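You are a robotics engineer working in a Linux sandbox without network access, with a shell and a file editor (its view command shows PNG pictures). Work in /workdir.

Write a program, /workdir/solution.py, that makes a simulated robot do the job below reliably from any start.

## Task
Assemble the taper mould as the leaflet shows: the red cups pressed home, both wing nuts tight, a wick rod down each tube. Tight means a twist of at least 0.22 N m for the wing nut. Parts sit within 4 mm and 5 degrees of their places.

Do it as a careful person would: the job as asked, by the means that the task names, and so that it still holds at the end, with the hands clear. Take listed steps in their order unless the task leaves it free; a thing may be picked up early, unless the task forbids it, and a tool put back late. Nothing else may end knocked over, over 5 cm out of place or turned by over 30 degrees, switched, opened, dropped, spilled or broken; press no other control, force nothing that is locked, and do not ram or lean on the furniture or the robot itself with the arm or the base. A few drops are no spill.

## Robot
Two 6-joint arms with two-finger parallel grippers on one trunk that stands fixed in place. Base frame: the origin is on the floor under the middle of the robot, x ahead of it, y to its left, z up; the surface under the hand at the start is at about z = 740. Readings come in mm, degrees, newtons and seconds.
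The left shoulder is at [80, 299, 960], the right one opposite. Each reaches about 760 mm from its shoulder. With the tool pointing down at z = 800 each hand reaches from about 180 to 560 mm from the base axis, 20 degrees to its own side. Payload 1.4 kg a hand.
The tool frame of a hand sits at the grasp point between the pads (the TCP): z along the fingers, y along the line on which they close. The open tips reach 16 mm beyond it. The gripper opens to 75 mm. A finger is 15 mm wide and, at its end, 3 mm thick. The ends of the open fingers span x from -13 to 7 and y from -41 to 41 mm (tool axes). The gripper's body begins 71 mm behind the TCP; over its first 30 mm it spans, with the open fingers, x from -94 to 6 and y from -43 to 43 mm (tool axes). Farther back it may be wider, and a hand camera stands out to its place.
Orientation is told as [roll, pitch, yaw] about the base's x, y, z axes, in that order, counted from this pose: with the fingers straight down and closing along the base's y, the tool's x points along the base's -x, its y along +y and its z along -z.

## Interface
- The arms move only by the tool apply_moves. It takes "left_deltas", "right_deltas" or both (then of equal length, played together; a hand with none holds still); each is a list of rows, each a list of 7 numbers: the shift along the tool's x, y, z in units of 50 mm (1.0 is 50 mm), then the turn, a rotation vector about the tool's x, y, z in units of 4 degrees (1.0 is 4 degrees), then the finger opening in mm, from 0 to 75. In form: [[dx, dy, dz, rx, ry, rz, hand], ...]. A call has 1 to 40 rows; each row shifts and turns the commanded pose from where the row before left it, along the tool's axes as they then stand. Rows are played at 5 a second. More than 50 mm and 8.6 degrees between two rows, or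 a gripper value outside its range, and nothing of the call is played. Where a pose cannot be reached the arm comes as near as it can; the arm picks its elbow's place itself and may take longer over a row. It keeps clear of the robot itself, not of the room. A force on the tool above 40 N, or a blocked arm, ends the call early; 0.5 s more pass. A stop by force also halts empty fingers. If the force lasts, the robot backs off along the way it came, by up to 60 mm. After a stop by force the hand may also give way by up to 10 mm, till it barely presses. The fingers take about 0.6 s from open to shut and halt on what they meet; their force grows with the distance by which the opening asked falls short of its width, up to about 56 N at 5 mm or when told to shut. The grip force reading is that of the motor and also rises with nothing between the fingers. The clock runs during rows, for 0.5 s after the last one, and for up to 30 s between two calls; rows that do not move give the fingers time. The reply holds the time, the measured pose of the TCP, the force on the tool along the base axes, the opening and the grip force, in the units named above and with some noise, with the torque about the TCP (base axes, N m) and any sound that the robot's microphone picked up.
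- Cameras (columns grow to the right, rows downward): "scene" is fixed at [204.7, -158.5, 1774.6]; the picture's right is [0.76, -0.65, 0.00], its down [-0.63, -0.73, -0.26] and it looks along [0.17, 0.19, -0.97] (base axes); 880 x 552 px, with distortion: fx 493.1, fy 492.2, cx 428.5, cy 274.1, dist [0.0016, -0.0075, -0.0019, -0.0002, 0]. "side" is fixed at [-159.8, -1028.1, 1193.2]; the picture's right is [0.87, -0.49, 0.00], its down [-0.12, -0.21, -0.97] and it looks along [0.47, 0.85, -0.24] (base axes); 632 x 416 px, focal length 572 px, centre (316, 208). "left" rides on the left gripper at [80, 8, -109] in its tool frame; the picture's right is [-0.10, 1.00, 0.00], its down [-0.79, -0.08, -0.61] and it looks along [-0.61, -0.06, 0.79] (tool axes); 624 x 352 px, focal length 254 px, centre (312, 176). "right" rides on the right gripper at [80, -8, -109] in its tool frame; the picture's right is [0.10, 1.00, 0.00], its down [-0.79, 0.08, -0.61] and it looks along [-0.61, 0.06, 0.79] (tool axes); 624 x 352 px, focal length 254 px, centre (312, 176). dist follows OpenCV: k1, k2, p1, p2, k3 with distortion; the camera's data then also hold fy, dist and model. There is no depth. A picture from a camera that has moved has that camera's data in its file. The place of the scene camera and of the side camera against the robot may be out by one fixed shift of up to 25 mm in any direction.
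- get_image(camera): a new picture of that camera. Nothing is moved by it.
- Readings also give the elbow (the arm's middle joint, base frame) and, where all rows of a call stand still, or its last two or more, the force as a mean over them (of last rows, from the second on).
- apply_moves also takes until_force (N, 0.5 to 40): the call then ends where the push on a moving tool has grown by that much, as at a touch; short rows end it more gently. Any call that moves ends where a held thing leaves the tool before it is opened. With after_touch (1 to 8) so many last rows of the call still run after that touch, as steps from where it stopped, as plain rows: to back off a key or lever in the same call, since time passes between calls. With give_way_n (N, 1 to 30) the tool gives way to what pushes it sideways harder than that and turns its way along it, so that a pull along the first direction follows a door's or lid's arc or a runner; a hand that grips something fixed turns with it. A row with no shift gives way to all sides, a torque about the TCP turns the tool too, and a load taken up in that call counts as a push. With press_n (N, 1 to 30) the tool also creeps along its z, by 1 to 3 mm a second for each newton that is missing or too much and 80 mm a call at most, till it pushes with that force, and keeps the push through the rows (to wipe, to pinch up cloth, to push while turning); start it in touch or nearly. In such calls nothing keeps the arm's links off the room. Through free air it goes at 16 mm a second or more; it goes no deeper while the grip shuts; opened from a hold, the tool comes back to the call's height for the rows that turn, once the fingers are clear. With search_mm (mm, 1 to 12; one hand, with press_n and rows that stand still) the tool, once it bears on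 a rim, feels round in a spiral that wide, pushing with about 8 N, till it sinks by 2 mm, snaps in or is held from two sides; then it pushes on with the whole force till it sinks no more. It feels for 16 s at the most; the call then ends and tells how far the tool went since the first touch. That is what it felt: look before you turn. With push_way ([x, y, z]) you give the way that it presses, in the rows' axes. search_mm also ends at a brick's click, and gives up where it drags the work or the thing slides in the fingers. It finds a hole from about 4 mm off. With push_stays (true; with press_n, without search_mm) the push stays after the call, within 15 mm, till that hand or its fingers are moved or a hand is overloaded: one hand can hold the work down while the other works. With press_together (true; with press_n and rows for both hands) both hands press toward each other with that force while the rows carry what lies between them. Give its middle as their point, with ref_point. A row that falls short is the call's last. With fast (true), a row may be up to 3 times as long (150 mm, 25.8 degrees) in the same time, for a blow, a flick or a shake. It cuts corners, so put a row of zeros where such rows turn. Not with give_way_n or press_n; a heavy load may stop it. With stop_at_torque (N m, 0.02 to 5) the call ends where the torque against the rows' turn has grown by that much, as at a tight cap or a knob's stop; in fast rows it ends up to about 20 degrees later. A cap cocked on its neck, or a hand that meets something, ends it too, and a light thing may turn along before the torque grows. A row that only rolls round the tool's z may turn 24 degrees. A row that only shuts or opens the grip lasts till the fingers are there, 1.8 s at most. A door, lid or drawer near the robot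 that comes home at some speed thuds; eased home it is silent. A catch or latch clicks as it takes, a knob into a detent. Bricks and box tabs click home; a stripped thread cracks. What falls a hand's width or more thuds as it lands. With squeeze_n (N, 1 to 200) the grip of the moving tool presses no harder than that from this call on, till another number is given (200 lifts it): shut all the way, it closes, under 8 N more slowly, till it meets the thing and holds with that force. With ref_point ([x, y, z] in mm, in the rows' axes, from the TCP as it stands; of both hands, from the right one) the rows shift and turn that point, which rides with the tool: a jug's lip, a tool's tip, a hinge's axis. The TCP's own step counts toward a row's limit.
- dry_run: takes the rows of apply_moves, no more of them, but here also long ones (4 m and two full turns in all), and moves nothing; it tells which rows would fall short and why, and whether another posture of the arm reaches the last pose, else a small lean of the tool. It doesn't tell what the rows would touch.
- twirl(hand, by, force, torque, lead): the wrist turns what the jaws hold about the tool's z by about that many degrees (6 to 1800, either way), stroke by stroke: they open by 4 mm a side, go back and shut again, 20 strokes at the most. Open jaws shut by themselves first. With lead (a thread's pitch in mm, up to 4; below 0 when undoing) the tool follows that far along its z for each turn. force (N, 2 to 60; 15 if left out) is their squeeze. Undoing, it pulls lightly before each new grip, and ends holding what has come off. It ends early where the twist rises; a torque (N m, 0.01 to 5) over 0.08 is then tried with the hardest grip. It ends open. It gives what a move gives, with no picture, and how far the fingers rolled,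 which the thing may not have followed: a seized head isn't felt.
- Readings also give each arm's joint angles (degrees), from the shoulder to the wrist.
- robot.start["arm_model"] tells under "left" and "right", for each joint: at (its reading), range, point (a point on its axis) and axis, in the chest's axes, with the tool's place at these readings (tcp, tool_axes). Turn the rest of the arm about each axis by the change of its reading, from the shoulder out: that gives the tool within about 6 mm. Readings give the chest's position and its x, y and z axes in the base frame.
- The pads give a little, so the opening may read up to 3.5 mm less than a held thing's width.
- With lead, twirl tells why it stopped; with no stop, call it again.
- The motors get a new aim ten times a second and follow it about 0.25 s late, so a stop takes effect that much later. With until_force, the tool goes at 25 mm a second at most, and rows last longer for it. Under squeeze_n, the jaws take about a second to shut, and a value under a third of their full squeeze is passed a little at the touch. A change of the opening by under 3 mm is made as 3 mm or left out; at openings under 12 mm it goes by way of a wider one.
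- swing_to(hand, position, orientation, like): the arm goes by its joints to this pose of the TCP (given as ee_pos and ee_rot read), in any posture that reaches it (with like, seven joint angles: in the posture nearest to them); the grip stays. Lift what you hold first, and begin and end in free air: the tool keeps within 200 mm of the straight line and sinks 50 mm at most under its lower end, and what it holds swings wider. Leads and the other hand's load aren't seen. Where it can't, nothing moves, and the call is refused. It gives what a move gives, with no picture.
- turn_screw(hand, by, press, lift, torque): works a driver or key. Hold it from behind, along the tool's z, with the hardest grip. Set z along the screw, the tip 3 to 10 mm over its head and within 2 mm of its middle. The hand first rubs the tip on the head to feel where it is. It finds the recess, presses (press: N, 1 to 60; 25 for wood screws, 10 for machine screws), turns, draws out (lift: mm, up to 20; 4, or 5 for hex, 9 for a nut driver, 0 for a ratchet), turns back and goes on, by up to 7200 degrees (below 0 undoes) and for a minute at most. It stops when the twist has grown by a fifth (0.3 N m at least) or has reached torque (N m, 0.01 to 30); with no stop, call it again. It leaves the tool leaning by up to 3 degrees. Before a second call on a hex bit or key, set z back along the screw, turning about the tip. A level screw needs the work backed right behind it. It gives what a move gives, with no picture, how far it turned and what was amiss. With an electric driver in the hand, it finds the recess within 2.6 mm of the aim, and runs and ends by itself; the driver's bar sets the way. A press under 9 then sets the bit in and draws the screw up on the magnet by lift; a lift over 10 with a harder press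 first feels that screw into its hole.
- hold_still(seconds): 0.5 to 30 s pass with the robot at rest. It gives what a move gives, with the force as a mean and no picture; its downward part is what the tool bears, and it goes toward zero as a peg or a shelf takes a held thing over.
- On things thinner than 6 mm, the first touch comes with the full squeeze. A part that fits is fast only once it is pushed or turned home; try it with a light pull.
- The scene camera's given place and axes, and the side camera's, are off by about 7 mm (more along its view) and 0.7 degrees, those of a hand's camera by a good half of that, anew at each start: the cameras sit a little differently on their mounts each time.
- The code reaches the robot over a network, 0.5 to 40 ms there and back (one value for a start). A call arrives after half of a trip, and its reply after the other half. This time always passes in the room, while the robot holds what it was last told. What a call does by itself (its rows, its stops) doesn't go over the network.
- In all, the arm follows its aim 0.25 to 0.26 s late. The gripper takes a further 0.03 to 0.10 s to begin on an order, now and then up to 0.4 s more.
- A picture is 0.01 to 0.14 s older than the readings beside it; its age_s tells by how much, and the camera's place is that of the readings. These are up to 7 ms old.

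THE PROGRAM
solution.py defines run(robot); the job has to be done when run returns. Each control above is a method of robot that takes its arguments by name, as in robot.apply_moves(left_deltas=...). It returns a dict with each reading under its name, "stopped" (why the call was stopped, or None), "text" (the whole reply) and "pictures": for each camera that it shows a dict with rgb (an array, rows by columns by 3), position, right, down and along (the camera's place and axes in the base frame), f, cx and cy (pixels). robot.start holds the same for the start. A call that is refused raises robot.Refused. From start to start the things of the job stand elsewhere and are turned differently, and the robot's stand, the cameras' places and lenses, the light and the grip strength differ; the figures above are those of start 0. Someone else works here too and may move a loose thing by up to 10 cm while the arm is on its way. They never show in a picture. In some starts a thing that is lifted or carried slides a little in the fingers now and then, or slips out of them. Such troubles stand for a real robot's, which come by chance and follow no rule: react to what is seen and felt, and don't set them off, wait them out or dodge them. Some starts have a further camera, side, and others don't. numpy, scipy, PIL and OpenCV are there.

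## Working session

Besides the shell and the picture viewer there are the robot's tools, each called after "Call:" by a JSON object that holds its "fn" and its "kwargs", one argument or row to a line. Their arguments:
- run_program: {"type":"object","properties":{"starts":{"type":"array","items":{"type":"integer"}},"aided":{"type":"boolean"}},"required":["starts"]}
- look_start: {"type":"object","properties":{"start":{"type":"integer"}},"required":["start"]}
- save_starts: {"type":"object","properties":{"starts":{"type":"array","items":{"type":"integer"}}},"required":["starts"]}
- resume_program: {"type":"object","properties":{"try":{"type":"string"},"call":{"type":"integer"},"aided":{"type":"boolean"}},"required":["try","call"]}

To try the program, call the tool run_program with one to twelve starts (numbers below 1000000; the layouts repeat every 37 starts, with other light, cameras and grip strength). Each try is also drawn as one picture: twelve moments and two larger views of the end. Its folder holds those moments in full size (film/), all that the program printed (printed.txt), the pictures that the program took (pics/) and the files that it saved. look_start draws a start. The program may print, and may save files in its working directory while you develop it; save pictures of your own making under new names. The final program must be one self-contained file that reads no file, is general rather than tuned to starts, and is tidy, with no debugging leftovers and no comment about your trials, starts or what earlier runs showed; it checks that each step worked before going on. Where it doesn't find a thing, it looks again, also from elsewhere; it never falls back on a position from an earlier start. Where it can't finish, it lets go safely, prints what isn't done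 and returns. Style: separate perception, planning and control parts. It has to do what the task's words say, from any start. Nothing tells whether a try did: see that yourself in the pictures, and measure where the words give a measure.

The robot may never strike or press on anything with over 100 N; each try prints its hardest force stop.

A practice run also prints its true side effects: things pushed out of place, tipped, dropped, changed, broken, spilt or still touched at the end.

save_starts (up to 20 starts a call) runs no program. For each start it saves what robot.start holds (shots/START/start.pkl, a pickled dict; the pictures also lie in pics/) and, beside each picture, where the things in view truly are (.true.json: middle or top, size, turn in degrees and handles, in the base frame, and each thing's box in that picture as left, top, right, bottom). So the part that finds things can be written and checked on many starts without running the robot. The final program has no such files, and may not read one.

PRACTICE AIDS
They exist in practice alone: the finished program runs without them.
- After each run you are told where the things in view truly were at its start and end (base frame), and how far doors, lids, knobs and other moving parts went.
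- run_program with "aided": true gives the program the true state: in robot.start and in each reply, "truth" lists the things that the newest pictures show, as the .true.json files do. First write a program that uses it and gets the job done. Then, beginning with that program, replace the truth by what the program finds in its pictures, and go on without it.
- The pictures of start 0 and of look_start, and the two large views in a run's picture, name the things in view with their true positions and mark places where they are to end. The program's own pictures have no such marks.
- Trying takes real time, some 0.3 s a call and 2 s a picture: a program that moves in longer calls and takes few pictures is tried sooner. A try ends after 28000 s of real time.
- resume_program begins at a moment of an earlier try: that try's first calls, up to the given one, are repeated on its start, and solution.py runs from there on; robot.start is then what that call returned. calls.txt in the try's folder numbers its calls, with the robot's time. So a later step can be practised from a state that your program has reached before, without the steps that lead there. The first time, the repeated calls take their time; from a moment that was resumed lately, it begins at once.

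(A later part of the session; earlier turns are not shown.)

Call:
{"fn": "run_program", "kwargs": {
  "starts": [123,128,134,135,140,141,142,143,147,129,139,124],
  "aided": true
}}

```text
start 123: the program ran to its end; ended at 1385 s after 639 calls; force stops 0; side effects: none; picture: runs/034_start123/film.png
truly, at the start (base frame, mm): mould tube middle [450.0, 209.0, 794.0], turned 29.0 degrees; wick rod middle [414.0, -440.0, 810.0], turned -90.0 degrees; mould tube middle [676.0, 85.0, 794.0], turned -88.0 degrees; wick rod middle [484.0, -441.0, 810.0], turned -90.0 degrees; mould tube middle [547.0, 82.0, 794.0], turned 146.0 degrees; wick rod middle [554.0, -440.0, 810.0], turned -90.0 degrees; mould tube middle [365.0, 110.0, 794.0], turned 172.0 degrees; wick rod middle [626.0, -441.0, 810.0], turned -90.0 degrees; guide plate middle [637.0, -120.0, 771.0], turned -90.0 degrees; tip cup middle [376.0, 37.0, 768.0], turned 33.0 degrees; tip cup middle [533.0, 253.0, 768.0], turned 106.0 degrees; tip cup middle [407.0, -81.0, 768.0], turned -79.0 degrees; tip cup middle [665.0, 245.0, 768.0], turned -39.0 degrees; wing nut middle [418.0, -341.0, 760.0], turned -56.0 degrees; wing nut middle [422.0, -500.0, 757.0], turned -40.0 degrees; mould base middle [510.0, -120.0, 812.0], turned -90.0 degrees
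truly, at the end (base frame, mm): mould tube middle [510.0, -198.0, 826.0], turned -1.0 degrees; wick rod middle [415.0, -439.0, 810.0], turned -90.0 degrees; mould tube middle [510.0, -146.0, 826.0], turned -159.0 degrees; wick rod middle [484.0, -441.0, 810.0], turned -90.0 degrees; mould tube middle [510.0, -42.0, 826.0], turned 126.0 degrees; wick rod middle [554.0, -440.0, 810.0], turned -90.0 degrees; mould tube middle [510.0, -94.0, 826.0], turned 137.0 degrees; wick rod middle [626.0, -441.0, 810.0], turned -90.0 degrees; guide plate middle [637.0, -120.0, 771.0], turned -90.0 degrees; tip cup middle [510.0, -146.0, 782.0], turned 84.0 degrees; tip cup middle [510.0, -94.0, 782.0], turned 56.0 degrees; tip cup middle [510.0, -198.0, 782.0], turned -84.0 degrees; tip cup middle [510.0, -42.0, 782.0], turned 3.0 degrees; wing nut middle [418.0, -341.0, 760.0], turned -56.0 degrees; wing nut middle [422.0, -500.0, 757.0], turned -41.0 degrees
done True

start 128: the program ran to its end; ended at 1502 s after 694 calls; force stops 0; side effects: none; picture: runs/034_start128/film.png
truly, at the start (base frame, mm): mould tube middle [436.0, -62.0, 794.0], turned 45.0 degrees; wick rod middle [414.0, -390.0, 810.0], turned -90.0 degrees; mould tube middle [495.0, 290.0, 794.0], turned 19.0 degrees; wick rod middle [484.0, -391.0, 810.0], turned -90.0 degrees; mould tube middle [492.0, 219.0, 794.0], turned -173.0 degrees; wick rod middle [554.0, -390.0, 810.0], turned -90.0 degrees; mould tube middle [675.0, 252.0, 794.0], turned -132.0 degrees; wick rod middle [626.0, -391.0, 810.0], turned -90.0 degrees; guide plate middle [637.0, -70.0, 771.0], turned -90.0 degrees; tip cup middle [447.0, 116.0, 768.0], turned -18.0 degrees; tip cup middle [395.0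, 25.0, 768.0], turned 87.0 degrees; tip cup middle [363.0, 272.0, 768.0], turned -104.0 degrees; tip cup middle [425.0, 287.0, 768.0], turned 172.0 degrees; wing nut middle [613.0, -258.0, 760.0], turned 179.0 degrees; wing nut middle [412.0, -256.0, 760.0], turned -104.0 degrees
truly, at the end (base frame, mm): mould tube middle [510.0, -153.0, 827.0], turned 47.0 degrees; wick rod middle [415.0, -389.0, 810.0], turned -90.0 degrees; mould tube middle [510.0, 8.0, 826.0], turned -14.0 degrees; wick rod middle [484.0, -390.0, 810.0], turned -90.0 degrees; mould tube middle [510.0, -44.0, 826.0], turned 151.0 degrees; wick rod middle [554.0, -390.0, 810.0], turned -90.0 degrees; mould tube middle [504.0, -98.0, 815.0], turned 169.0 degrees; wick rod middle [626.0, -390.0, 810.0], turned -90.0 degrees; guide plate middle [637.0, -70.0, 771.0], turned -90.0 degrees; tip cup middle [510.0, -44.0, 782.0], turned -31.0 degrees; tip cup middle [510.0, -148.0, 782.0], turned 96.0 degrees; tip cup middle [510.0, 8.0, 782.0], turned -57.0 degrees; tip cup middle [510.0, -96.0, 782.0], turned 90.0 degrees; wing nut middle [613.0, -258.0, 760.0], turned 179.0 degrees; wing nut middle [413.0, -256.0, 760.0], turned -104.0 degrees; mould leaflet middle [829.0, -74.0, 873.0], turned -84.0 degrees
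RuntimeError('time cap')

start 134: the program ran to its end; ended at 1232 s after 521 calls; force stops 0; side effects: mould tube0 is still touched; picture: runs/034_start134/film.png
truly, at the start (base frame, mm): mould tube middle [668.0, 158.0, 794.0], turned 71.0 degrees; wick rod middle [414.0, -390.0, 810.0], turned -90.0 degrees; mould tube middle [369.0, 135.0, 794.0], turned -26.0 degrees; wick rod middle [484.0, -391.0, 810.0], turned -90.0 degrees; mould tube middle [465.0, 193.0, 794.0], turned -172.0 degrees; wick rod middle [554.0, -390.0, 810.0], turned -90.0 degrees; mould tube middle [318.0, 265.0, 752.0], turned -84.0 degrees; wick rod middle [626.0, -391.0, 810.0], turned -90.0 degrees; guide plate middle [637.0, -70.0, 771.0], turned -90.0 degrees; tip cup middle [420.0, 137.0, 768.0], turned -54.0 degrees; tip cup middle [639.0, 299.0, 768.0], turned -42.0 degrees; tip cup middle [579.0, 255.0, 768.0], turned 25.0 degrees; tip cup middle [569.0, 185.0, 768.0], turned -167.0 degrees; wing nut middle [511.0, -458.0, 752.0], turned 179.0 degrees; wing nut middle [513.0, -305.0, 760.0], turned -153.0 degrees; mould base middle [510.0, -70.0, 812.0], turned -90.0 degrees
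truly, at the end (base frame, mm): mould tube middle [510.0, -149.0, 856.0], turned 28.0 degrees; wick rod middle [415.0, -389.0, 810.0], turned -90.0 degrees; mould tube middle [511.0, -44.0, 826.0], turned -42.0 degrees; wick rod middle [484.0, -390.0, 810.0], turned -90.0 degrees; mould tube middle [510.0, 8.0, 826.0], turned 168.0 degrees; wick rod middle [554.0, -390.0, 810.0], turned -90.0 degrees; mould tube middle [318.0, 265.0, 752.0], turned -84.0 degrees; wick rod middle [626.0, -390.0, 810.0], turned -90.0 degrees; guide plate middle [637.0, -70.0, 771.0], turned -90.0 degrees; tip cup middle [510.0, -96.0, 782.0], turned -29.0 degrees; tip cup middle [510.0, -44.0, 782.0], turned -73.0 degrees; tip cup middle [512.0, -151.0, 802.0], turned 178.0 degrees; wing nut middle [511.0, -458.0, 752.0], turned 179.0 degrees; wing nut middle [513.0, -305.0, 760.0], turned -153.0 degrees; mould base middle [510.0, -70.0, 812.0], turned -90.0 degrees; green work board middle [520.0, -70.0, 769.0], turned -90.0 degrees
RuntimeError('pop')

start 135: the program ran to its end; ended at 1276 s after 602 calls; force stops 0; side effects: none; picture: runs/034_start135/film.png
truly, at the start (base frame, mm): mould tube middle [499.0, 426.0, 794.0], turned 16.0 degrees; wick rod middle [414.0, -239.0, 810.0], turned -90.0 degrees; mould tube middle [318.0, 497.0, 752.0], turned 88.0 degrees; wick rod middle [484.0, -240.0, 810.0], turned -90.0 degrees; mould tube middle [544.0, 442.0, 794.0], turned 81.0 degrees; wick rod middle [554.0, -240.0, 810.0], turned -90.0 degrees; mould tube middle [620.0, 435.0, 794.0], turned -141.0 degrees; wick rod middle [626.0, -240.0, 810.0], turned -90.0 degrees; guide plate middle [637.0, 80.0, 771.0], turned -90.0 degrees; tip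 cup middle [531.0, 327.0, 768.0], turned -76.0 degrees; tip cup middle [332.0, 274.0, 756.0], turned -91.0 degrees; tip cup middle [364.0, 204.0, 768.0], turned -95.0 degrees; tip cup middle [500.0, 261.0, 768.0], turned 80.0 degrees; wing nut middle [530.0, -109.0, 760.0], turned 116.0 degrees; wing nut middle [601.0, -190.0, 760.0], turned 85.0 degrees; mould base middle [510.0, 80.0, 812.0], turned -90.0 degrees
truly, at the end (base frame, mm): mould tube middle [510.0, 158.0, 826.0], turned -5.0 degrees; wick rod middle [415.0, -239.0, 810.0], turned -90.0 degrees; mould tube middle [510.0, 54.0, 826.0], turned 134.0 degrees; wick rod middle [484.0, -240.0, 810.0], turned -90.0 degrees; mould tube middle [510.0, 106.0, 826.0], turned 44.0 degrees; wick rod middle [554.0, -240.0, 810.0], turned -90.0 degrees; mould tube middle [510.0, 2.0, 826.0], turned 168.0 degrees; wick rod middle [626.0, -240.0, 810.0], turned -90.0 degrees; guide plate middle [637.0, 80.0, 771.0], turned -90.0 degrees; tip cup middle [510.0, 106.0, 782.0], turned -142.0 degrees; tip cup middle [510.0, 2.0, 782.0], turned 37.0 degrees; tip cup middle [510.0, 158.0, 782.0], turned -132.0 degrees; tip cup middle [510.0, 54.0, 782.0], turned -96.0 degrees; wing nut middle [530.0, -109.0, 760.0], turned 116.0 degrees; wing nut middle [601.0, -190.0, 760.0], turned 86.0 degrees
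done True

start 140: the program ran to its end; ended at 1500 s after 675 calls; force stops 0; side effects: mould tube0 is still touched; picture: runs/034_start140/film.png
truly, at the start (base frame, mm): mould tube middle [319.0, 157.0, 752.0], turned -90.0 degrees; wick rod middle [414.0, -340.0, 810.0], turned -90.0 degrees; mould tube middle [401.0, 171.0, 794.0], turned 163.0 degrees; wick rod middle [484.0, -341.0, 810.0], turned -90.0 degrees; mould tube middle [564.0, 237.0, 794.0], turned -25.0 degrees; wick rod middle [554.0, -340.0, 810.0], turned -90.0 degrees; mould tube middle [530.0, 312.0, 794.0], turned -14.0 degrees; wick rod middle [626.0, -341.0, 810.0], turned -90.0 degrees; guide plate middle [637.0, -20.0, 771.0], turned -90.0 degrees; tip cup middle [709.0, 270.0, 756.0], turned 89.0 degrees; tip cup middle [637.0, 386.0, 756.0], turned 1.0 degrees; tip cup middle [378.0, 106.0, 768.0], turned -8.0 degrees; tip cup middle [549.0, 392.0, 756.0], turned -177.0 degrees; wing nut middle [566.0, -224.0, 760.0], turned 169.0 degrees; wing nut middle [517.0, -407.0, 752.0], turned -172.0 degrees; mould base middle [510.0, -20.0, 812.0], turned -90.0 degrees
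truly, at the end (base frame, mm): mould tube middle [514.0, -46.0, 847.0], turned -75.0 degrees; wick rod middle [415.0, -339.0, 810.0], turned -90.0 degrees; mould tube middle [510.0, -98.0, 826.0], turned 132.0 degrees; wick rod middle [484.0, -340.0, 810.0], turned -90.0 degrees; mould tube middle [510.0, 6.0, 826.0], turned -67.0 degrees; wick rod middle [554.0, -340.0, 810.0], turned -90.0 degrees; mould tube middle [510.0, 58.0, 826.0], turned -46.0 degrees; wick rod middle [626.0, -340.0, 810.0], turned -90.0 degrees; guide plate middle [637.0, -20.0, 771.0], turned -90.0 degrees; tip cup middle [510.0, 6.0, 782.0], turned 42.0 degrees; tip cup middle [522.0, -49.0, 792.0], turned -66.0 degrees; tip cup middle [510.0, 58.0, 782.0], turned -103.0 degrees; tip cup middle [510.0, -98.0, 782.0], turned 128.0 degrees; wing nut middle [566.0, -224.0, 760.0], turned 169.0 degrees; wing nut middle [515.0, -407.0, 750.0], turned -163.0 degrees; mould base middle [510.0, -20.0, 812.0], turned -90.0 degrees
RuntimeError('time cap')

start 141: the program ran to its end; ended at 1265 s after 589 calls; force stops 0; side effects: mould tube0 is still touched; picture: runs/034_start141/film.png
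truly, at the start (base frame, mm): mould tube middle [265.0, -40.0, 752.0], turned -86.0 degrees; wick rod middle [364.0, -440.0, 810.0], turned -90.0 degrees; mould tube middle [530.0, 55.0, 794.0], turned 127.0 degrees; wick rod middle [434.0, -441.0, 810.0], turned -90.0 degrees; mould tube middle [343.0, -81.0, 794.0], turned 149.0 degrees; wick rod middle [504.0, -440.0, 810.0], turned -90.0 degrees; mould tube middle [502.0, 108.0, 794.0], turned -4.0 degrees; wick rod middle [576.0, -440.0, 810.0], turned -90.0 degrees; guide plate middle [587.0, -120.0, 771.0], turned -90.0 degrees; tip cup middle [571.0, 117.0, 768.0], turned -145.0 degrees; tip cup middle [388.0, -2.0, 768.0], turned 80.0 degrees; tip cup middle [465.0, 252.0, 768.0], turned -128.0 degrees; tip cup middle [441.0, 168.0, 768.0], turned -118.0 degrees; wing nut middle [377.0, -315.0, 760.0], turned -73.0 degrees; wing nut middle [381.0, -520.0, 748.0], turned 173.0 degrees; mould base middle [460.0, -120.0, 812.0], turned -90.0 degrees
truly, at the end (base frame, mm): mould tube middle [462.0, -144.0, 852.0], turned -26.0 degrees; wick rod middle [365.0, -439.0, 810.0], turned -90.0 degrees; mould tube middle [460.0, -42.0, 826.0], turned 118.0 degrees; wick rod middle [436.0, -440.0, 810.0], turned -90.0 degrees; mould tube middle [460.0, -198.0, 826.0], turned 119.0 degrees; wick rod middle [506.0, -441.0, 810.0], turned -90.0 degrees; mould tube middle [460.0, -94.0, 826.0], turned -46.0 degrees; wick rod middle [574.0, -440.0, 810.0], turned -90.0 degrees; guide plate middle [587.0, -120.0, 771.0], turned -90.0 degrees; tip cup middle [460.0, -198.0, 782.0], turned -95.0 degrees; tip cup middle [460.0, -94.0, 782.0], turned 23.0 degrees; tip cup middle [460.0, -42.0, 782.0], turned -177.0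 degrees; tip cup middle [460.0, -146.0, 783.0], turned -145.0 degrees; wing nut middle [377.0, -315.0, 760.0], turned -73.0 degrees; wing nut middle [381.0, -520.0, 748.0], turned 173.0 degrees; mould base middle [460.0, -120.0, 812.0], turned -90.0 degrees
RuntimeError('pop')

start 142: the program ran to its end; ended at 1501 s after 679 calls; force stops 0; side effects: none; picture: runs/034_start142/film.png
truly, at the start (base frame, mm): mould tube middle [291.0, 41.0, 794.0], turned -28.0 degrees; wick rod middle [314.0, -390.0, 810.0], turned -90.0 degrees; mould tube middle [271.0, 193.0, 794.0], turned -50.0 degrees; wick rod middle [384.0, -391.0, 810.0], turned -90.0 degrees; mould tube middle [340.0, 151.0, 794.0], turned -72.0 degrees; wick rod middle [454.0, -390.0, 810.0], turned -90.0 degrees; mould tube middle [566.0, 228.0, 794.0], turned -59.0 degrees; wick rod middle [526.0, -390.0, 810.0], turned -90.0 degrees; guide plate middle [537.0, -70.0, 771.0], turned -90.0 degrees; tip cup middle [267.0, -84.0, 768.0], turned 80.0 degrees; tip cup middle [416.0, 267.0, 768.0], turned -155.0 degrees; tip cup middle [312.0, -20.0, 768.0], turned 84.0 degrees; tip cup middle [244.0, 118.0, 760.0], turned -34.0 degrees; wing nut middle [416.0, -265.0, 760.0], turned -88.0 degrees; wing nut middle [520.0, -297.0, 760.0], turned 89.0 degrees; mould base middle [410.0, -70.0, 812.0], turned -90.0 degrees
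truly, at the end (base frame, mm): mould tube middle [410.0, -96.0, 826.0], turned -45.0 degrees; wick rod middle [314.0, -389.0, 810.0], turned -90.0 degrees; mould tube middle [410.0, -148.0, 826.0], turned -97.0 degrees; wick rod middle [384.0, -390.0, 810.0], turned -90.0 degrees; mould tube middle [410.0, 8.0, 826.0], turned -89.0 degrees; wick rod middle [454.0, -390.0, 810.0], turned -90.0 degrees; mould tube middle [410.0, -44.0, 826.0], turned -131.0 degrees; wick rod middle [526.0, -390.0, 810.0], turned -90.0 degrees; guide plate middle [537.0, -70.0, 771.0], turned -90.0 degrees; tip cup middle [410.0, -96.0, 782.0], turned 43.0 degrees; tip cup middle [410.0, -44.0, 782.0], turned 138.0 degrees; tip cup middle [410.0, 8.0, 782.0], turned 80.0 degrees; tip cup middle [410.0, -148.0, 782.0], turned -42.0 degrees; wing nut middle [416.0, -265.0, 760.0], turned -88.0 degrees; wing nut middle [520.0, -297.0, 760.0], turned 89.0 degrees
RuntimeError('time cap')

start 143: the program ran to its end; ended at 1501 s after 652 calls; force stops 0; side effects: mould tube1 is still touched; picture: runs/034_start143/film.png
truly, at the start (base frame, mm): mould tube middle [461.0, 247.0, 794.0], turned 36.0 degrees; wick rod middle [414.0, -389.0, 810.0], turned -90.0 degrees; mould tube middle [631.0, 113.0, 794.0], turned -59.0 degrees; wick rod middle [484.0, -390.0, 810.0], turned -90.0 degrees; mould tube middle [589.0, 250.0, 794.0], turned -113.0 degrees; wick rod middle [554.0, -390.0, 810.0], turned -90.0 degrees; mould tube middle [507.0, 113.0, 794.0], turned 60.0 degrees; wick rod middle [626.0, -390.0, 810.0], turned -90.0 degrees; guide plate middle [637.0, -70.0, 771.0], turned -90.0 degrees; tip cup middle [382.0, 298.0, 768.0], turned 62.0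 degrees; tip cup middle [432.0, 108.0, 768.0], turned 93.0 degrees; tip cup middle [384.0, -9.0, 768.0], turned -2.0 degrees; tip cup middle [575.0, 189.0, 768.0], turned -147.0 degrees; wing nut middle [415.0, -345.0, 760.0], turned -14.0 degrees; wing nut middle [633.0, -320.0, 760.0], turned 71.0 degrees; mould base middle [510.0, -70.0, 812.0], turned -90.0 degrees
truly, at the end (base frame, mm): mould tube middle [510.0, 8.0, 826.0], turned 8.0 degrees; wick rod middle [415.0, -389.0, 810.0], turned -90.0 degrees; mould tube middle [510.0, -96.0, 848.0], turned -132.0 degrees; wick rod middle [484.0, -390.0, 810.0], turned -90.0 degrees; mould tube middle [471.0, -19.0, 784.0], turned -152.0 degrees; wick rod middle [554.0, -390.0, 810.0], turned -90.0 degrees; mould tube middle [510.0, -44.0, 826.0], turned 120.0 degrees; wick rod middle [626.0, -390.0, 810.0], turned -90.0 degrees; guide plate middle [637.0, -70.0, 771.0], turned -90.0 degrees; tip cup middle [510.0, 8.0, 782.0], turned -2.0 degrees; tip cup middle [510.0, -44.0, 782.0], turned 73.0 degrees; tip cup middle [510.0, -148.0, 782.0], turned 7.0 degrees; tip cup middle [510.0, -96.0, 782.0], turned 130.0 degrees; wing nut middle [415.0, -345.0, 760.0], turned -14.0 degrees; wing nut middle [633.0, -320.0, 760.0], turned 71.0 degrees; mould base middle [510.0, -70.0, 812.0], turned -90.0 degrees
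RuntimeError('time cap')

start 147: the program ran to its end; ended at 1417 s after 647 calls; force stops 0; side effects: none; picture: runs/034_start147/film.png
truly, at the start (base frame, mm): mould tube middle [319.0, 31.0, 794.0], turned 6.0 degrees; wick rod middle [364.0, -289.0, 810.0], turned -90.0 degrees; mould tube middle [537.0, 343.0, 794.0], turned -55.0 degrees; wick rod middle [434.0, -290.0, 810.0], turned -90.0 degrees; mould tube middle [359.0, 106.0, 794.0], turned 121.0 degrees; wick rod middle [504.0, -290.0, 810.0], turned -90.0 degrees; mould tube middle [605.0, 214.0, 794.0], turned 163.0 degrees; wick rod middle [576.0, -290.0, 810.0], turned -90.0 degrees; guide plate middle [587.0, 30.0, 771.0], turned -90.0 degrees; tip cup middle [331.0, 266.0, 768.0], turned -63.0 degrees; tip cup middle [386.0, 218.0, 768.0], turned 172.0 degrees; tip cup middle [390.0, 269.0, 768.0], turned 103.0 degrees; tip cup middle [638.0, 424.0, 760.0], turned 142.0 degrees; wing nut middle [458.0, -203.0, 760.0], turned 28.0 degrees; wing nut middle [408.0, -357.0, 751.0], turned -124.0 degrees; mould base middle [460.0, 30.0, 812.0], turned -90.0 degrees
truly, at the end (base frame, mm): mould tube middle [460.0, 108.0, 826.0], turned 30.0 degrees; wick rod middle [365.0, -289.0, 810.0], turned -90.0 degrees; mould tube middle [460.0, 4.0, 826.0], turned -80.0 degrees; wick rod middle [434.0, -290.0, 810.0], turned -90.0 degrees; mould tube middle [460.0, 56.0, 826.0], turned 118.0 degrees; wick rod middle [504.0, -290.0, 810.0], turned -90.0 degrees; mould tube middle [460.0, -48.0, 826.0], turned 120.0 degrees; wick rod middle [576.0, -290.0, 810.0], turned -90.0 degrees; guide plate middle [587.0, 30.0, 771.0], turned -90.0 degrees; tip cup middle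 [460.0, 108.0, 782.0], turned -63.0 degrees; tip cup middle [460.0, 4.0, 782.0], turned 128.0 degrees; tip cup middle [460.0, 56.0, 782.0], turned 13.0 degrees; tip cup middle [460.0, -48.0, 782.0], turned 122.0 degrees; wing nut middle [458.0, -203.0, 760.0], turned 28.0 degrees; wing nut middle [407.0, -359.0, 750.0], turned -122.0 degrees
done True

start 129: the program ran to its end; ended at 1503 s after 656 calls; force stops 0; side effects: mould tube3 is still touched; picture: runs/034_start129/film.png
truly, at the start (base frame, mm): mould tube middle [386.0, 304.0, 794.0], turned -156.0 degrees; wick rod middle [414.0, -290.0, 810.0], turned -90.0 degrees; mould tube middle [521.0, 205.0, 794.0], turned -88.0 degrees; wick rod middle [484.0, -291.0, 810.0], turned -90.0 degrees; mould tube middle [610.0, 303.0, 794.0], turned 112.0 degrees; wick rod middle [554.0, -290.0, 810.0], turned -90.0 degrees; mould tube middle [586.0, 166.0, 794.0], turned 4.0 degrees; wick rod middle [626.0, -291.0, 810.0], turned -90.0 degrees; guide plate middle [637.0, 30.0, 771.0], turned -90.0 degrees; tip cup middle [458.0, 272.0, 768.0], turned -34.0 degrees; tip cup middle [430.0, 38.0, 768.0], turned -89.0 degrees; tip cup middle [535.0, 438.0, 756.0], turned -178.0 degrees; tip cup middle [405.0, 398.0, 768.0], turned -42.0 degrees; wing nut middle [535.0, -333.0, 760.0], turned -161.0 degrees; wing nut middle [505.0, -217.0, 760.0], turned -38.0 degrees; mould base middle [510.0, 30.0, 812.0], turned -90.0 degrees
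truly, at the end (base frame, mm): mould tube middle [510.0, 108.0, 826.0], turned -178.0 degrees; wick rod middle [415.0, -289.0, 810.0], turned -90.0 degrees; mould tube middle [510.0, 56.0, 826.0], turned -164.0 degrees; wick rod middle [484.0, -290.0, 810.0], turned -90.0 degrees; mould tube middle [510.0, 4.0, 826.0], turned 63.0 degrees; wick rod middle [554.0, -290.0, 810.0], turned -90.0 degrees; mould tube middle [504.0, -48.0, 847.0], turned 1.0 degrees; wick rod middle [626.0, -290.0, 810.0], turned -90.0 degrees; guide plate middle [637.0, 30.0, 771.0], turned -90.0 degrees; tip cup middle [510.0, 4.0, 782.0], turned -58.0 degrees; tip cup middle [510.0, 108.0, 782.0], turned -161.0 degrees; tip cup middle [510.0, -48.0, 782.0], turned 77.0 degrees; tip cup middle [510.0, 56.0, 782.0], turned 147.0 degrees; wing nut middle [535.0, -333.0, 760.0], turned -161.0 degrees; wing nut middle [505.0, -217.0, 760.0], turned -38.0 degrees; mould base middle [510.0, 30.0, 812.0], turned -90.0 degrees
RuntimeError('time cap')

start 139: the program ran to its end; ended at 1501 s after 668 calls; force stops 0; side effects: mould tube1 is still touched; picture: runs/034_start139/film.png
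truly, at the start (base frame, mm): mould tube middle [445.0, 213.0, 794.0], turned -15.0 degrees; wick rod middle [414.0, -390.0, 810.0], turned -90.0 degrees; mould tube middle [319.0, 219.0, 752.0], turned -90.0 degrees; wick rod middle [484.0, -391.0, 810.0], turned -90.0 degrees; mould tube middle [622.0, 352.0, 752.0], turned 0.0 degrees; wick rod middle [554.0, -390.0, 810.0], turned -90.0 degrees; mould tube middle [499.0, 307.0, 794.0], turned -94.0 degrees; wick rod middle [626.0, -391.0, 810.0], turned -90.0 degrees; guide plate middle [637.0, -70.0, 771.0], turned -90.0 degrees; tip cup middle [372.0, 152.0, 768.0], turned -18.0 degrees; tip cup middle [419.0, -96.0, 768.0], turned 52.0 degrees; tip cup middle [396.0, -11.0, 768.0], turned -76.0 degrees; tip cup middle [558.0, 129.0, 768.0], turned -9.0 degrees; wing nut middle [635.0, -279.0, 760.0], turned 117.0 degrees; wing nut middle [508.0, -281.0, 760.0], turned 12.0 degrees; mould base middle [510.0, -70.0, 812.0], turned -90.0 degrees
truly, at the end (base frame, mm): mould tube middle [510.0, -96.0, 826.0], turned -60.0 degrees; wick rod middle [415.0, -389.0, 810.0], turned -90.0 degrees; mould tube middle [501.0, -37.0, 851.0], turned 18.0 degrees; wick rod middle [484.0, -390.0, 810.0], turned -90.0 degrees; mould tube middle [510.0, -148.0, 826.0], turned 1.0 degrees; wick rod middle [554.0, -390.0, 810.0], turned -90.0 degrees; mould tube middle [510.0, 8.0, 826.0], turned -126.0 degrees; wick rod middle [626.0, -390.0, 810.0], turned -90.0 degrees; guide plate middle [637.0, -70.0, 771.0], turned -90.0 degrees; tip cup middle [510.0, -44.0, 782.0], turned -58.0 degrees; tip cup middle [510.0, -96.0, 782.0], turned 116.0 degrees; tip cup middle [510.0, -148.0, 782.0], turned -40.0 degrees;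 tip cup middle [510.0, 8.0, 782.0], turned -76.0 degrees; wing nut middle [635.0, -279.0, 760.0], turned 117.0 degrees; wing nut middle [508.0, -281.0, 760.0], turned 12.0 degrees; mould base middle [510.0, -70.0, 812.0], turned -90.0 degrees
RuntimeError('time cap')

start 124: the program ran to its end; ended at 1294 s after 613 calls; force stops 0; side effects: none; picture: runs/034_start124/film.png
truly, at the start (base frame, mm): mould tube middle [382.0, 27.0, 794.0], turned 39.0 degrees; wick rod middle [414.0, -339.0, 810.0], turned -90.0 degrees; mould tube middle [411.0, 208.0, 794.0], turned -151.0 degrees; wick rod middle [484.0, -340.0, 810.0], turned -90.0 degrees; mould tube middle [318.0, 153.0, 752.0], turned -70.0 degrees; wick rod middle [554.0, -340.0, 810.0], turned -90.0 degrees; mould tube middle [585.0, 244.0, 794.0], turned 144.0 degrees; wick rod middle [626.0, -340.0, 810.0], turned -90.0 degrees; guide plate middle [637.0, -20.0, 771.0], turned -90.0 degrees; tip cup middle [402.0, 97.0, 768.0], turned 73.0 degrees; tip cup middle [659.0, 197.0, 768.0], turned 67.0 degrees; tip cup middle [433.0, 319.0, 768.0], turned -23.0 degrees; tip cup middle [326.0, 310.0, 756.0], turned -91.0 degrees; wing nut middle [442.0, -407.0, 750.0], turned 163.0 degrees; wing nut middle [558.0, -237.0, 760.0], turned 25.0 degrees; mould base middle [510.0, -20.0, 812.0], turned -90.0 degrees
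truly, at the end (base frame, mm): mould tube middle [510.0, -98.0, 826.0], turned 19.0 degrees; wick rod middle [415.0, -339.0, 810.0], turned -90.0 degrees; mould tube middle [510.0, 58.0, 826.0], turned -165.0 degrees; wick rod middle [484.0, -340.0, 810.0], turned -90.0 degrees; mould tube middle [510.0, -46.0, 826.0], turned -90.0 degrees; wick rod middle [554.0, -340.0, 810.0], turned -90.0 degrees; mould tube middle [510.0, 6.0, 826.0], turned 112.0 degrees; wick rod middle [626.0, -340.0, 810.0], turned -90.0 degrees; guide plate middle [637.0, -20.0, 771.0], turned -90.0 degrees; tip cup middle [510.0, -46.0, 782.0], turned 42.0 degrees; tip cup middle [510.0, -98.0, 782.0], turned 30.0 degrees; tip cup middle [510.0, 58.0, 782.0], turned -179.0 degrees; tip cup middle [510.0, 6.0, 782.0], turned 102.0 degrees; wing nut middle [442.0, -408.0, 750.0], turned 166.0 degrees; wing nut middle [558.0, -237.0, 760.0], turned 25.0 degrees
done True
```

```bash
cd /workdir; ls runs | tail -20; cat dev/strat.py; cat dev/r4.py
```

```text
030_start140
030_start141
030_start142
030_start143
030_start147
031_start142
032_start128
033_start128
034_start123
034_start124
034_start128
034_start129
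034_start134
034_start135
034_start139
034_start140
034_start141
034_start142
034_start143
034_start147
from harness import *
RIM=12.0
def foot_err(h,goal): return (carry(h.arm.tool,h.foot())-pos(goal))[:2]
def note(h,goal,what):
    f=h.arm.tool@invert(h.grip); log(f'    {what} h {h.height_over(goal):.1f} foot',foot_err(h,goal),'lean',axis_of(f)[:2]/DEG,'w',h.arm.width)
def rub(h,goal,radius,twist=8,press=1.5,weight=0.5,n=25,turns=1.5):
    t=np.linspace(0,1,n); env=np.interp(t,[0,.15,.85,1],[0,1,1,0])
    steps=np.zeros((n,6)); steps[:,:3]=(radius*env)[:,None]*heading(2*np.pi*turns*t)+(h.height_over(goal)-press)*EZ
    steps[:,5]=twist*DEG*np.sin(np.arange(n)*np.pi/3)
    h.arm.creep(nudged(goal,steps)@h.grip,h.foot(),weight=weight); note(h,goal,f'rub {radius}')
def arc(h):
    fall=rot(h.arm.model.shoulder())@jacobian(h.arm.joints,h.foot())[:3,1]; return fall
def dip(h,goal,above=6.,below=6.):
    a=h.arm; fall=arc(h)
    a.settle(shifted(goal,RIM*EZ+above*fall/fall[2])@h.grip,h.foot(),tolerance=0.6,tries=3)
    hh=h.height_over(goal)-RIM; log('    arc miss',foot_err(h,goal)-hh*fall[:2]/fall[2],f'above {hh:.1f}')
    start=a.command; turn_=(hh+below)/-fall[2]+JOINT_DRAG[1]
    check(a.play(start+np.r_[np.linspace(0,1,7)[1:],1][:,None]*turn_*np.eye(6)[1])); note(h,goal,'dip'); return start,turn_
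def finish(h,goal):
    h.arm.sink(shifted(goal,-3*EZ)@h.grip,h.foot(),2.0); note(h,goal,'sink')
    if h.height_over(goal)>3: rub(h,goal,0,weight=2.0,n=13)
    return h.height_over(goal)<3
PATTERN=np.r_[[(0,0,0)],1.5*heading(np.array([0,2,4,1,3,5])*np.pi/3)]
def s_hop(h,goal):
    for k,o in enumerate(PATTERN):
        g=shifted(goal,o); start,t=dip(h,g)
        if h.height_over(goal)>9: rub(h,g,0,n=13)
        if h.height_over(goal)<9.5 and finish(h,g): return k
        h.slide(shifted(g,(RIM+6)*EZ)@h.grip)
    return None
def s_rub(h,goal):
    h.arm.settle(shifted(goal,18*EZ)@h.grip,h.foot())
    h.arm.sink(shifted(goal,8*EZ)@h.grip,h.foot(),2.0); note(h,goal,'sink')
    for k,r in enumerate((None,1.5,2.5,3.5,2.5)):
        if r: rub(h,goal,r,n=31)
        if h.height_over(goal)<9.7 and finish(h,goal): return k
    return None
def s_old(h,goal):
    h.arm.settle(shifted(goal,18*EZ)@h.grip,h.foot()); k=0
    for depth,limit in STAGES[TUBE]:
        for radius in STIRS[:3]:
            if radius: h.stir(goal,radius); k+=1
            h.arm.sink(shifted(goal,depth*EZ)@h.grip,h.foot(),2.0)
            if h.height_over(goal)<limit: break
        else: return None
    return k
S={'hop':s_hop,'rub':s_rub,'old':s_old}
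def trial(h,goal,name,off):
    h.hover(goal@h.grip,24.); h.observe(); t0=St.t
    log('TRIAL',name,'off',off[:2],f'slant {slant(goal@h.grip)/DEG:.0f}')
    k=S[name](h,shifted(goal,off)); t=St.t-t0; h.observe()
    log('RESULT',name,k,f'{t:.0f}s slant {slant(goal@h.grip)/DEG:.0f} off {norm(off):.1f}',held(h))
    h.rise(25,6.); return h.arm.heard('pop')
import sys
sys.path.insert(0,'/workdir/dev')
from harness import *
import strat
install(); St.ck=False; St.cap=1500
def run(robot):
    robot=spy(robot); job=Job(robot,look_for_board(robot)); rng=np.random.default_rng(int(abs(robot.start['left_ee_pos'][0])*10))
    old=Hand.lower_in
    def lower_in(h,goal):
        if h.part.kind is not TUBE: return old(h,goal)
        if not getattr(h.part,'tried',False):
            h.part.tried=True
            for size in (0,1.5,2.5):
                off=size*heading(rng.uniform(0,6.28))
                for name in rng.permutation(['hop','rub']+['old']*(size==1.5)):
                    if strat.trial(h,goal,name,off): log('POP'); raise RuntimeError('pop')
        if strat.s_hop(h,goal) is None: raise Interrupted("the tube doesn't go in")
    Hand.lower_in=lower_in
    go(job,True,kinds=(CUP,TUBE))
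```

```bash
cd /workdir; cat dev/src/n_hand.py
```

```text
# ======================================================================================================
# Control: handling parts
# ======================================================================================================

SQUEEZE = {CUP: 5, TUBE: 25, PLATE: 45, NUT: 25, ROD: 20}
# A part is lowered in stages: the height over its place that is aimed at, and the one that shows that it is past a rim.
STAGES = {CUP: ((0, 5),), TUBE: ((5, 9), (-3, 3)), PLATE: ((15, 20), (-3, 3.5)), NUT: ((-2, 5),),
          ROD: ((88, 93), (-3, 3 + ROD_FALL))}
STIRS = (0, 2.0, 3.0, 4.5, 6.0)
PUSHES = (22, 28, 33, 38, 43)  # N, as reckoned from the joints' stiffness
SLID = {CUP: 6.0, TUBE: 4.5, PLATE: 3.0, NUT: 1.0, ROD: 5.0}  # the least shift in the fingers that a picture can tell
TUBE_SLIDE = 30.0  # how far a tube may slide along its length in the fingers
HOPELESS = 5  # the number of failures at which a grip is given up
FINGERTIPS = (0, 0, 10)
PARKED = np.array([65, -10, 0, 0, 0, 0]) * DEG


class Hand:
    """An arm at work: it travels, looks, takes parts and puts them down."""

    def __init__(self, arm, workspace, planner):
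        self.arm, self.workspace, self.planner = arm, workspace, planner
        self.part = self.grip = self.place = None
        self.parked, self.failures = False, 0

    def slide(self, goal, speed=10.0):
        check(self.arm.follow(self.arm.line(goal), speed))

    def rise(self, height, speed=12.0):
        self.slide(shifted(self.arm.tool, height * EZ), speed)

    @property
    def leeway(self):
        """How far the held part may stick out beyond where it is thought to be."""
        return TUBE_SLIDE * (self.part.kind is TUBE)

    def load(self):
        """The points that the held part may take up, in the tool's frame."""
        if not self.part:
            return np.zeros((0, 3))
        points = self.part.kind.wires
        return carry(invert(self.grip), points * (1, 1, 1 + self.leeway / abs(points[:, 2]).max()))

    def travel(self, joints, opening=None):
        arm = self.arm
        if not arm.command_known:
            arm.anchor()
        width = max(arm.width, opening or 0)
        path = route(arm.model, arm.joints, joints, width, self.load(), self.planner.obstacles())
        self.parked = False
        check(arm.follow(path, 26 if self.part else 34, opening))

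    def hover(self, tool, height, opening=None):
        self.travel(raised(self.arm.model, self.arm.model.solve(tool)[0], height), opening)

    def park(self):
        if not self.parked:
            self.travel(PARKED * (SIDES[self.arm.side], 1, 1, 1, 1, 1))
            self.parked = True

    def observe(self):
        """Takes a picture and learns from it where the arm, what it holds and the other parts are."""
        arm = self.arm
        for _ in range(2):
            view = arm.picture()
            if self.part:
                self.follow_part(view)
                view.hide([carry(arm.tool @ invert(self.grip), piece) for piece in self.part.kind.pieces], 8)
            unhidden = view.free.copy()
            view.hide(self.workspace.pieces_in_mould(), 1)
            if arm.locate(view) and self.workspace.prepare(view, arm.side):
                self.workspace.take_in(view)
                view = copy.copy(view)
                view.free = unhidden
                return view
            check(arm.rest(2))
        return None

    def follow_part(self, view):
        """Takes note if a view shows that the held part has moved in the fingers."""
        kind, frame = self.part.kind, invert(self.grip)
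        if self.arm.width < 0.6 * widths(kind, self.grip) - 2:
            self.failures += 1
        fit = fit_held(view, self.arm.model.seat(), kind, frame, self.arm.width)
        view.held = fit
        if fit.share > 0.55 and norm(carry(fit.frame, kind.vertices) - carry(frame, kind.vertices)).max() > SLID[kind]:
            self.grip = invert(fit.frame)

    def watch(self):
        """Looks, and gives up the move under way if the held part has shifted too much for its plan."""
        grip = self.grip
        self.observe()
        change = difference(self.grip, grip)
        if norm(change[:3]) > 8 + self.leeway or norm(change[3:]) > 8 * DEG:
            raise Interrupted(f"the {self.part.kind.name} has shifted in the fingers")

    def hold(self, part, grip):
        self.part = self.workspace.held = part
        self.grip, self.failures = grip, 0

    def listen(self):
        """A pop tells that a tube has drawn its cup out of the socket."""
        if self.arm.heard("pop"):
            for place, cup in self.workspace.mounted(CUP).items():
                cup.fast &= self.place not in (place, None)

    def recover(self):
        """Gets back into free air after a move that went wrong."""
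        arm = self.arm
        arm.rest(5)
        self.failures += 1
        if self.part and arm.width < 1.2:
            self.part.frame = arm.tool @ invert(self.grip)
            self.workspace.disturb(self.part)
            self.workspace.lose(self.part)
            self.hold(None, None)
        if not self.part and arm.opening < arm.width - 1:
            arm.rest(opening=arm.width + 2 * RELEASE_ROOM)
        arm.follow(arm.line(shifted(arm.tool, 35 * EZ)), 12)
        self.listen()

    def shut(self, squeeze):
        """Shuts the fingers and gives their opening. A part that shifts between them may stop the first try."""
        if self.arm.rest(opening=0, squeeze_n=squeeze):
            check(self.arm.rest(4))
        return self.arm.width

    def grasp(self, plan):
        arm, part = self.arm, plan.part
        for height in (75.0, 28.0)[part.place is not None:]:
            self.hover(plan.tool, height, plan.opening)
            view = self.observe()
            if part.place is not None:
                self.workspace.confirm(part, view)
            plan = self.planner.revised(plan)
        low = part.place is None and tip_clearance(plan.tool, plan.opening) < 2.5
        arm.settle(shifted(plan.tool, (9 if part.kind is NUT else 16) * EZ), FINGERTIPS, tolerance=1.0, tries=3)
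        self.workspace.disturb(part)
        arm.sink(shifted(plan.tool, -(4 if low else 0 if stands(part, ROD) else 1) * EZ), FINGERTIPS, step=3.0)
        width = self.shut(SQUEEZE[part.kind])
        as_meant = -(10 if part.kind is CUP else 5) < width - widths(part.kind, plan.grip) < 4 and width > 1.2
        somehow = part.kind in (NUT, ROD) and not stands(part, ROD) and width > 6
        if not (as_meant or somehow):
            arm.rest(opening=plan.opening)
            part.checked = False
            if part.place is None:
                self.workspace.lose(part)
            raise Interrupted(f"the fingers shut to {width} mm on the {part.kind.name}")
        self.workspace.parts.remove(part)
        self.hold(part, displaced(plan.grip, plan.tool, arm.tool))
        self.place, part.place, self.failures = part.place, None, 0 if as_meant else HOPELESS

    def take(self, plan):
        self.grasp(plan)
        self.observe()
        self.rise(lift_height(self.part))

    def let_go(self, place=None):
        arm, part = self.arm, self.part
        part.frame, part.views, part.place = arm.tool @ invert(self.grip), [], place
        part.checked, part.doubts = False, 0
        check(arm.rest(opening=max(widths(part.kind, self.grip), arm.width) + 2 * RELEASE_ROOM))
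        self.workspace.parts.append(part)
        self.hold(None, None)
        return part

    def put_down(self, plan):
        self.hover(plan.goal @ self.grip, lift_height(Part(self.part.kind, plan.goal)))
        self.watch()
        self.arm.settle(shifted(plan.goal, 10 * EZ) @ self.grip, tolerance=1.5, tries=1)
        self.arm.sink(shifted(plan.goal, -2.5 * EZ) @ self.grip)
        self.planner.used_rests.append(plan.goal)
        part = self.let_go()
        self.workspace.disturb(part)
        part.frame = lowered(part.kind, levelled(part.kind, part.frame))
        self.rise(30)

    def foot(self):
        """The middle of the held part's lower end, in the tool's frame."""
        return carry(invert(self.grip), self.part.kind.vertices[:, 2].min() * EZ)

    def aim(self, goal):
        """Brings the held part right above its place."""
        arm, height = self.arm, ENTRY[self.part.kind]
        self.hover(goal @ self.grip, height + 6 + self.leeway)
        self.watch()
        if self.leeway:
            self.slide(shifted(goal, (height + 4) * EZ) @ self.grip)
        for _ in range(2):
            arm.settle(shifted(goal, height * EZ) @ self.grip, self.foot())
            self.watch()
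            if arm.miss(shifted(goal, height * EZ) @ self.grip, self.foot()) < 1.0:
                break

    def height_over(self, goal):
        """How much of the way down to a pose the held part still has to go, at its highest corner."""
        ends = self.part.kind.vertices * (1, 1, 0) * (self.part.kind is PLATE)
        return (carry(self.arm.tool @ invert(self.grip), ends) - carry(goal, ends))[:, 2].max()

    def stir(self, goal, radius):
        """Rubs the held part round on the rim that it bears on, so that it drops in."""
        angles = np.linspace(0, 3 * np.pi, 32)
        radii = radius * np.interp(angles, np.array([0, 0.4, 2.4, 3]) * np.pi, [0, 1, 1, 0])
        steps = np.zeros((len(angles), 6))
        steps[:, :3] = radii[:, None] * heading(angles) + (self.height_over(goal) - 0.7) * EZ
        steps[:, 5] = (self.part.kind is PLATE) * radii * np.sin(2.5 * angles) / STUDS[1]
        self.arm.creep(nudged(goal, steps) @ self.grip, self.foot(), weight=1.6)

    def centre_flag(self, goal):
        """Brings the held rod's flag right over its tube, since one that slides in off the middle turns."""
        tool = shifted(goal, 11 * EZ) @ self.grip
        self.arm.sink(tool, self.foot(), 8.0)
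        self.arm.settle(tool, FINGERTIPS, tolerance=1.0, tries=2)

    def lower_in(self, goal):
        """Lowers the held part into its place, and feels for the way wherever it sticks."""
        kind = self.part.kind
        for depth, limit in STAGES[kind]:
            if kind is ROD and depth < 0:
                self.centre_flag(goal)
            for radius in STIRS:
                if radius:
                    self.stir(goal, radius)
                self.arm.sink(shifted(goal, depth * EZ) @ self.grip, self.foot(), 4.0 if kind is ROD else 2.0)
                if self.height_over(goal) > limit and radius > 2 and kind in (CUP, TUBE):
                    check(self.arm.push(2.5 * radius, self.foot()))
                if self.height_over(goal) < limit:
                    break
            else:
                raise Interrupted(f"the {kind.name} doesn't go in")
        self.observe()
        askew = angle_between(axis_of(self.arm.tool @ invert(self.grip)), EZ) > 12 * DEG
        if askew or self.height_over(goal) > STAGES[kind][-1][1] + 1.5:
            raise Interrupted(f"the {kind.name} has given way in the fingers")

    def press_home(self, cup):
        """Pushes the held cup, or the tube in it, down with growing force till the cup snaps in."""
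        self.shut(45)
        for force in PUSHES:
            stopped = cup.fast or self.arm.push(force, self.foot(), aslant=0.3)
            cup.fast |= self.arm.heard("snap")
            if stopped:
                break

    def holds_back(self, goal):
        """Whether the held part stays in its place under a light pull."""
        self.arm.creep(shifted(goal, np.array([[2], [4], [6], [8]]) * EZ) @ self.grip, self.foot())
        height = self.height_over(goal)
        self.arm.sink(goal @ self.grip, self.foot())
        return height < 3.5

    def leave(self, goal, place):
        """Lets go of a part that is in its place, and checks that it stays there."""
        part = self.let_go(place)
        part.frame = goal
        self.rise(30)
        self.listen()
        self.workspace.confirm(part, self.observe())

    def insert(self, plan):
        self.place = plan.place
        self.aim(plan.goal)
        self.arm.heard("snap")
        self.lower_in(plan.goal)
        self.listen()
        if self.part.kind in (CUP, TUBE):
            cup = self.workspace.mounted(CUP)[plan.place] if self.part.kind is TUBE else self.part
            cup.fast |= self.arm.heard("snap")
            if not cup.fast and slant(self.arm.tool) < 35 * DEG:
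                self.press_home(cup)
        if self.part.kind is ROD:
            self.part.fast = plan.for_good
        self.planner.used_rests = []
        self.leave(plan.goal, plan.place)

    def press(self, plan, cup):
        """Grips a cup that sits in its socket, or the tube in it, and presses it home.

        One that doesn't snap under the hardest push may have been home already.
        """
        goal, place = plan.part.frame, cup.place
        self.grasp(plan)
        self.press_home(cup)
        cup.fast = cup.fast or (self.height_over(goal) < 2.5 and (self.part is not cup or self.holds_back(goal)))
        if not cup.fast:
            raise Interrupted("the cup doesn't go home")
        self.leave(goal, place)
```

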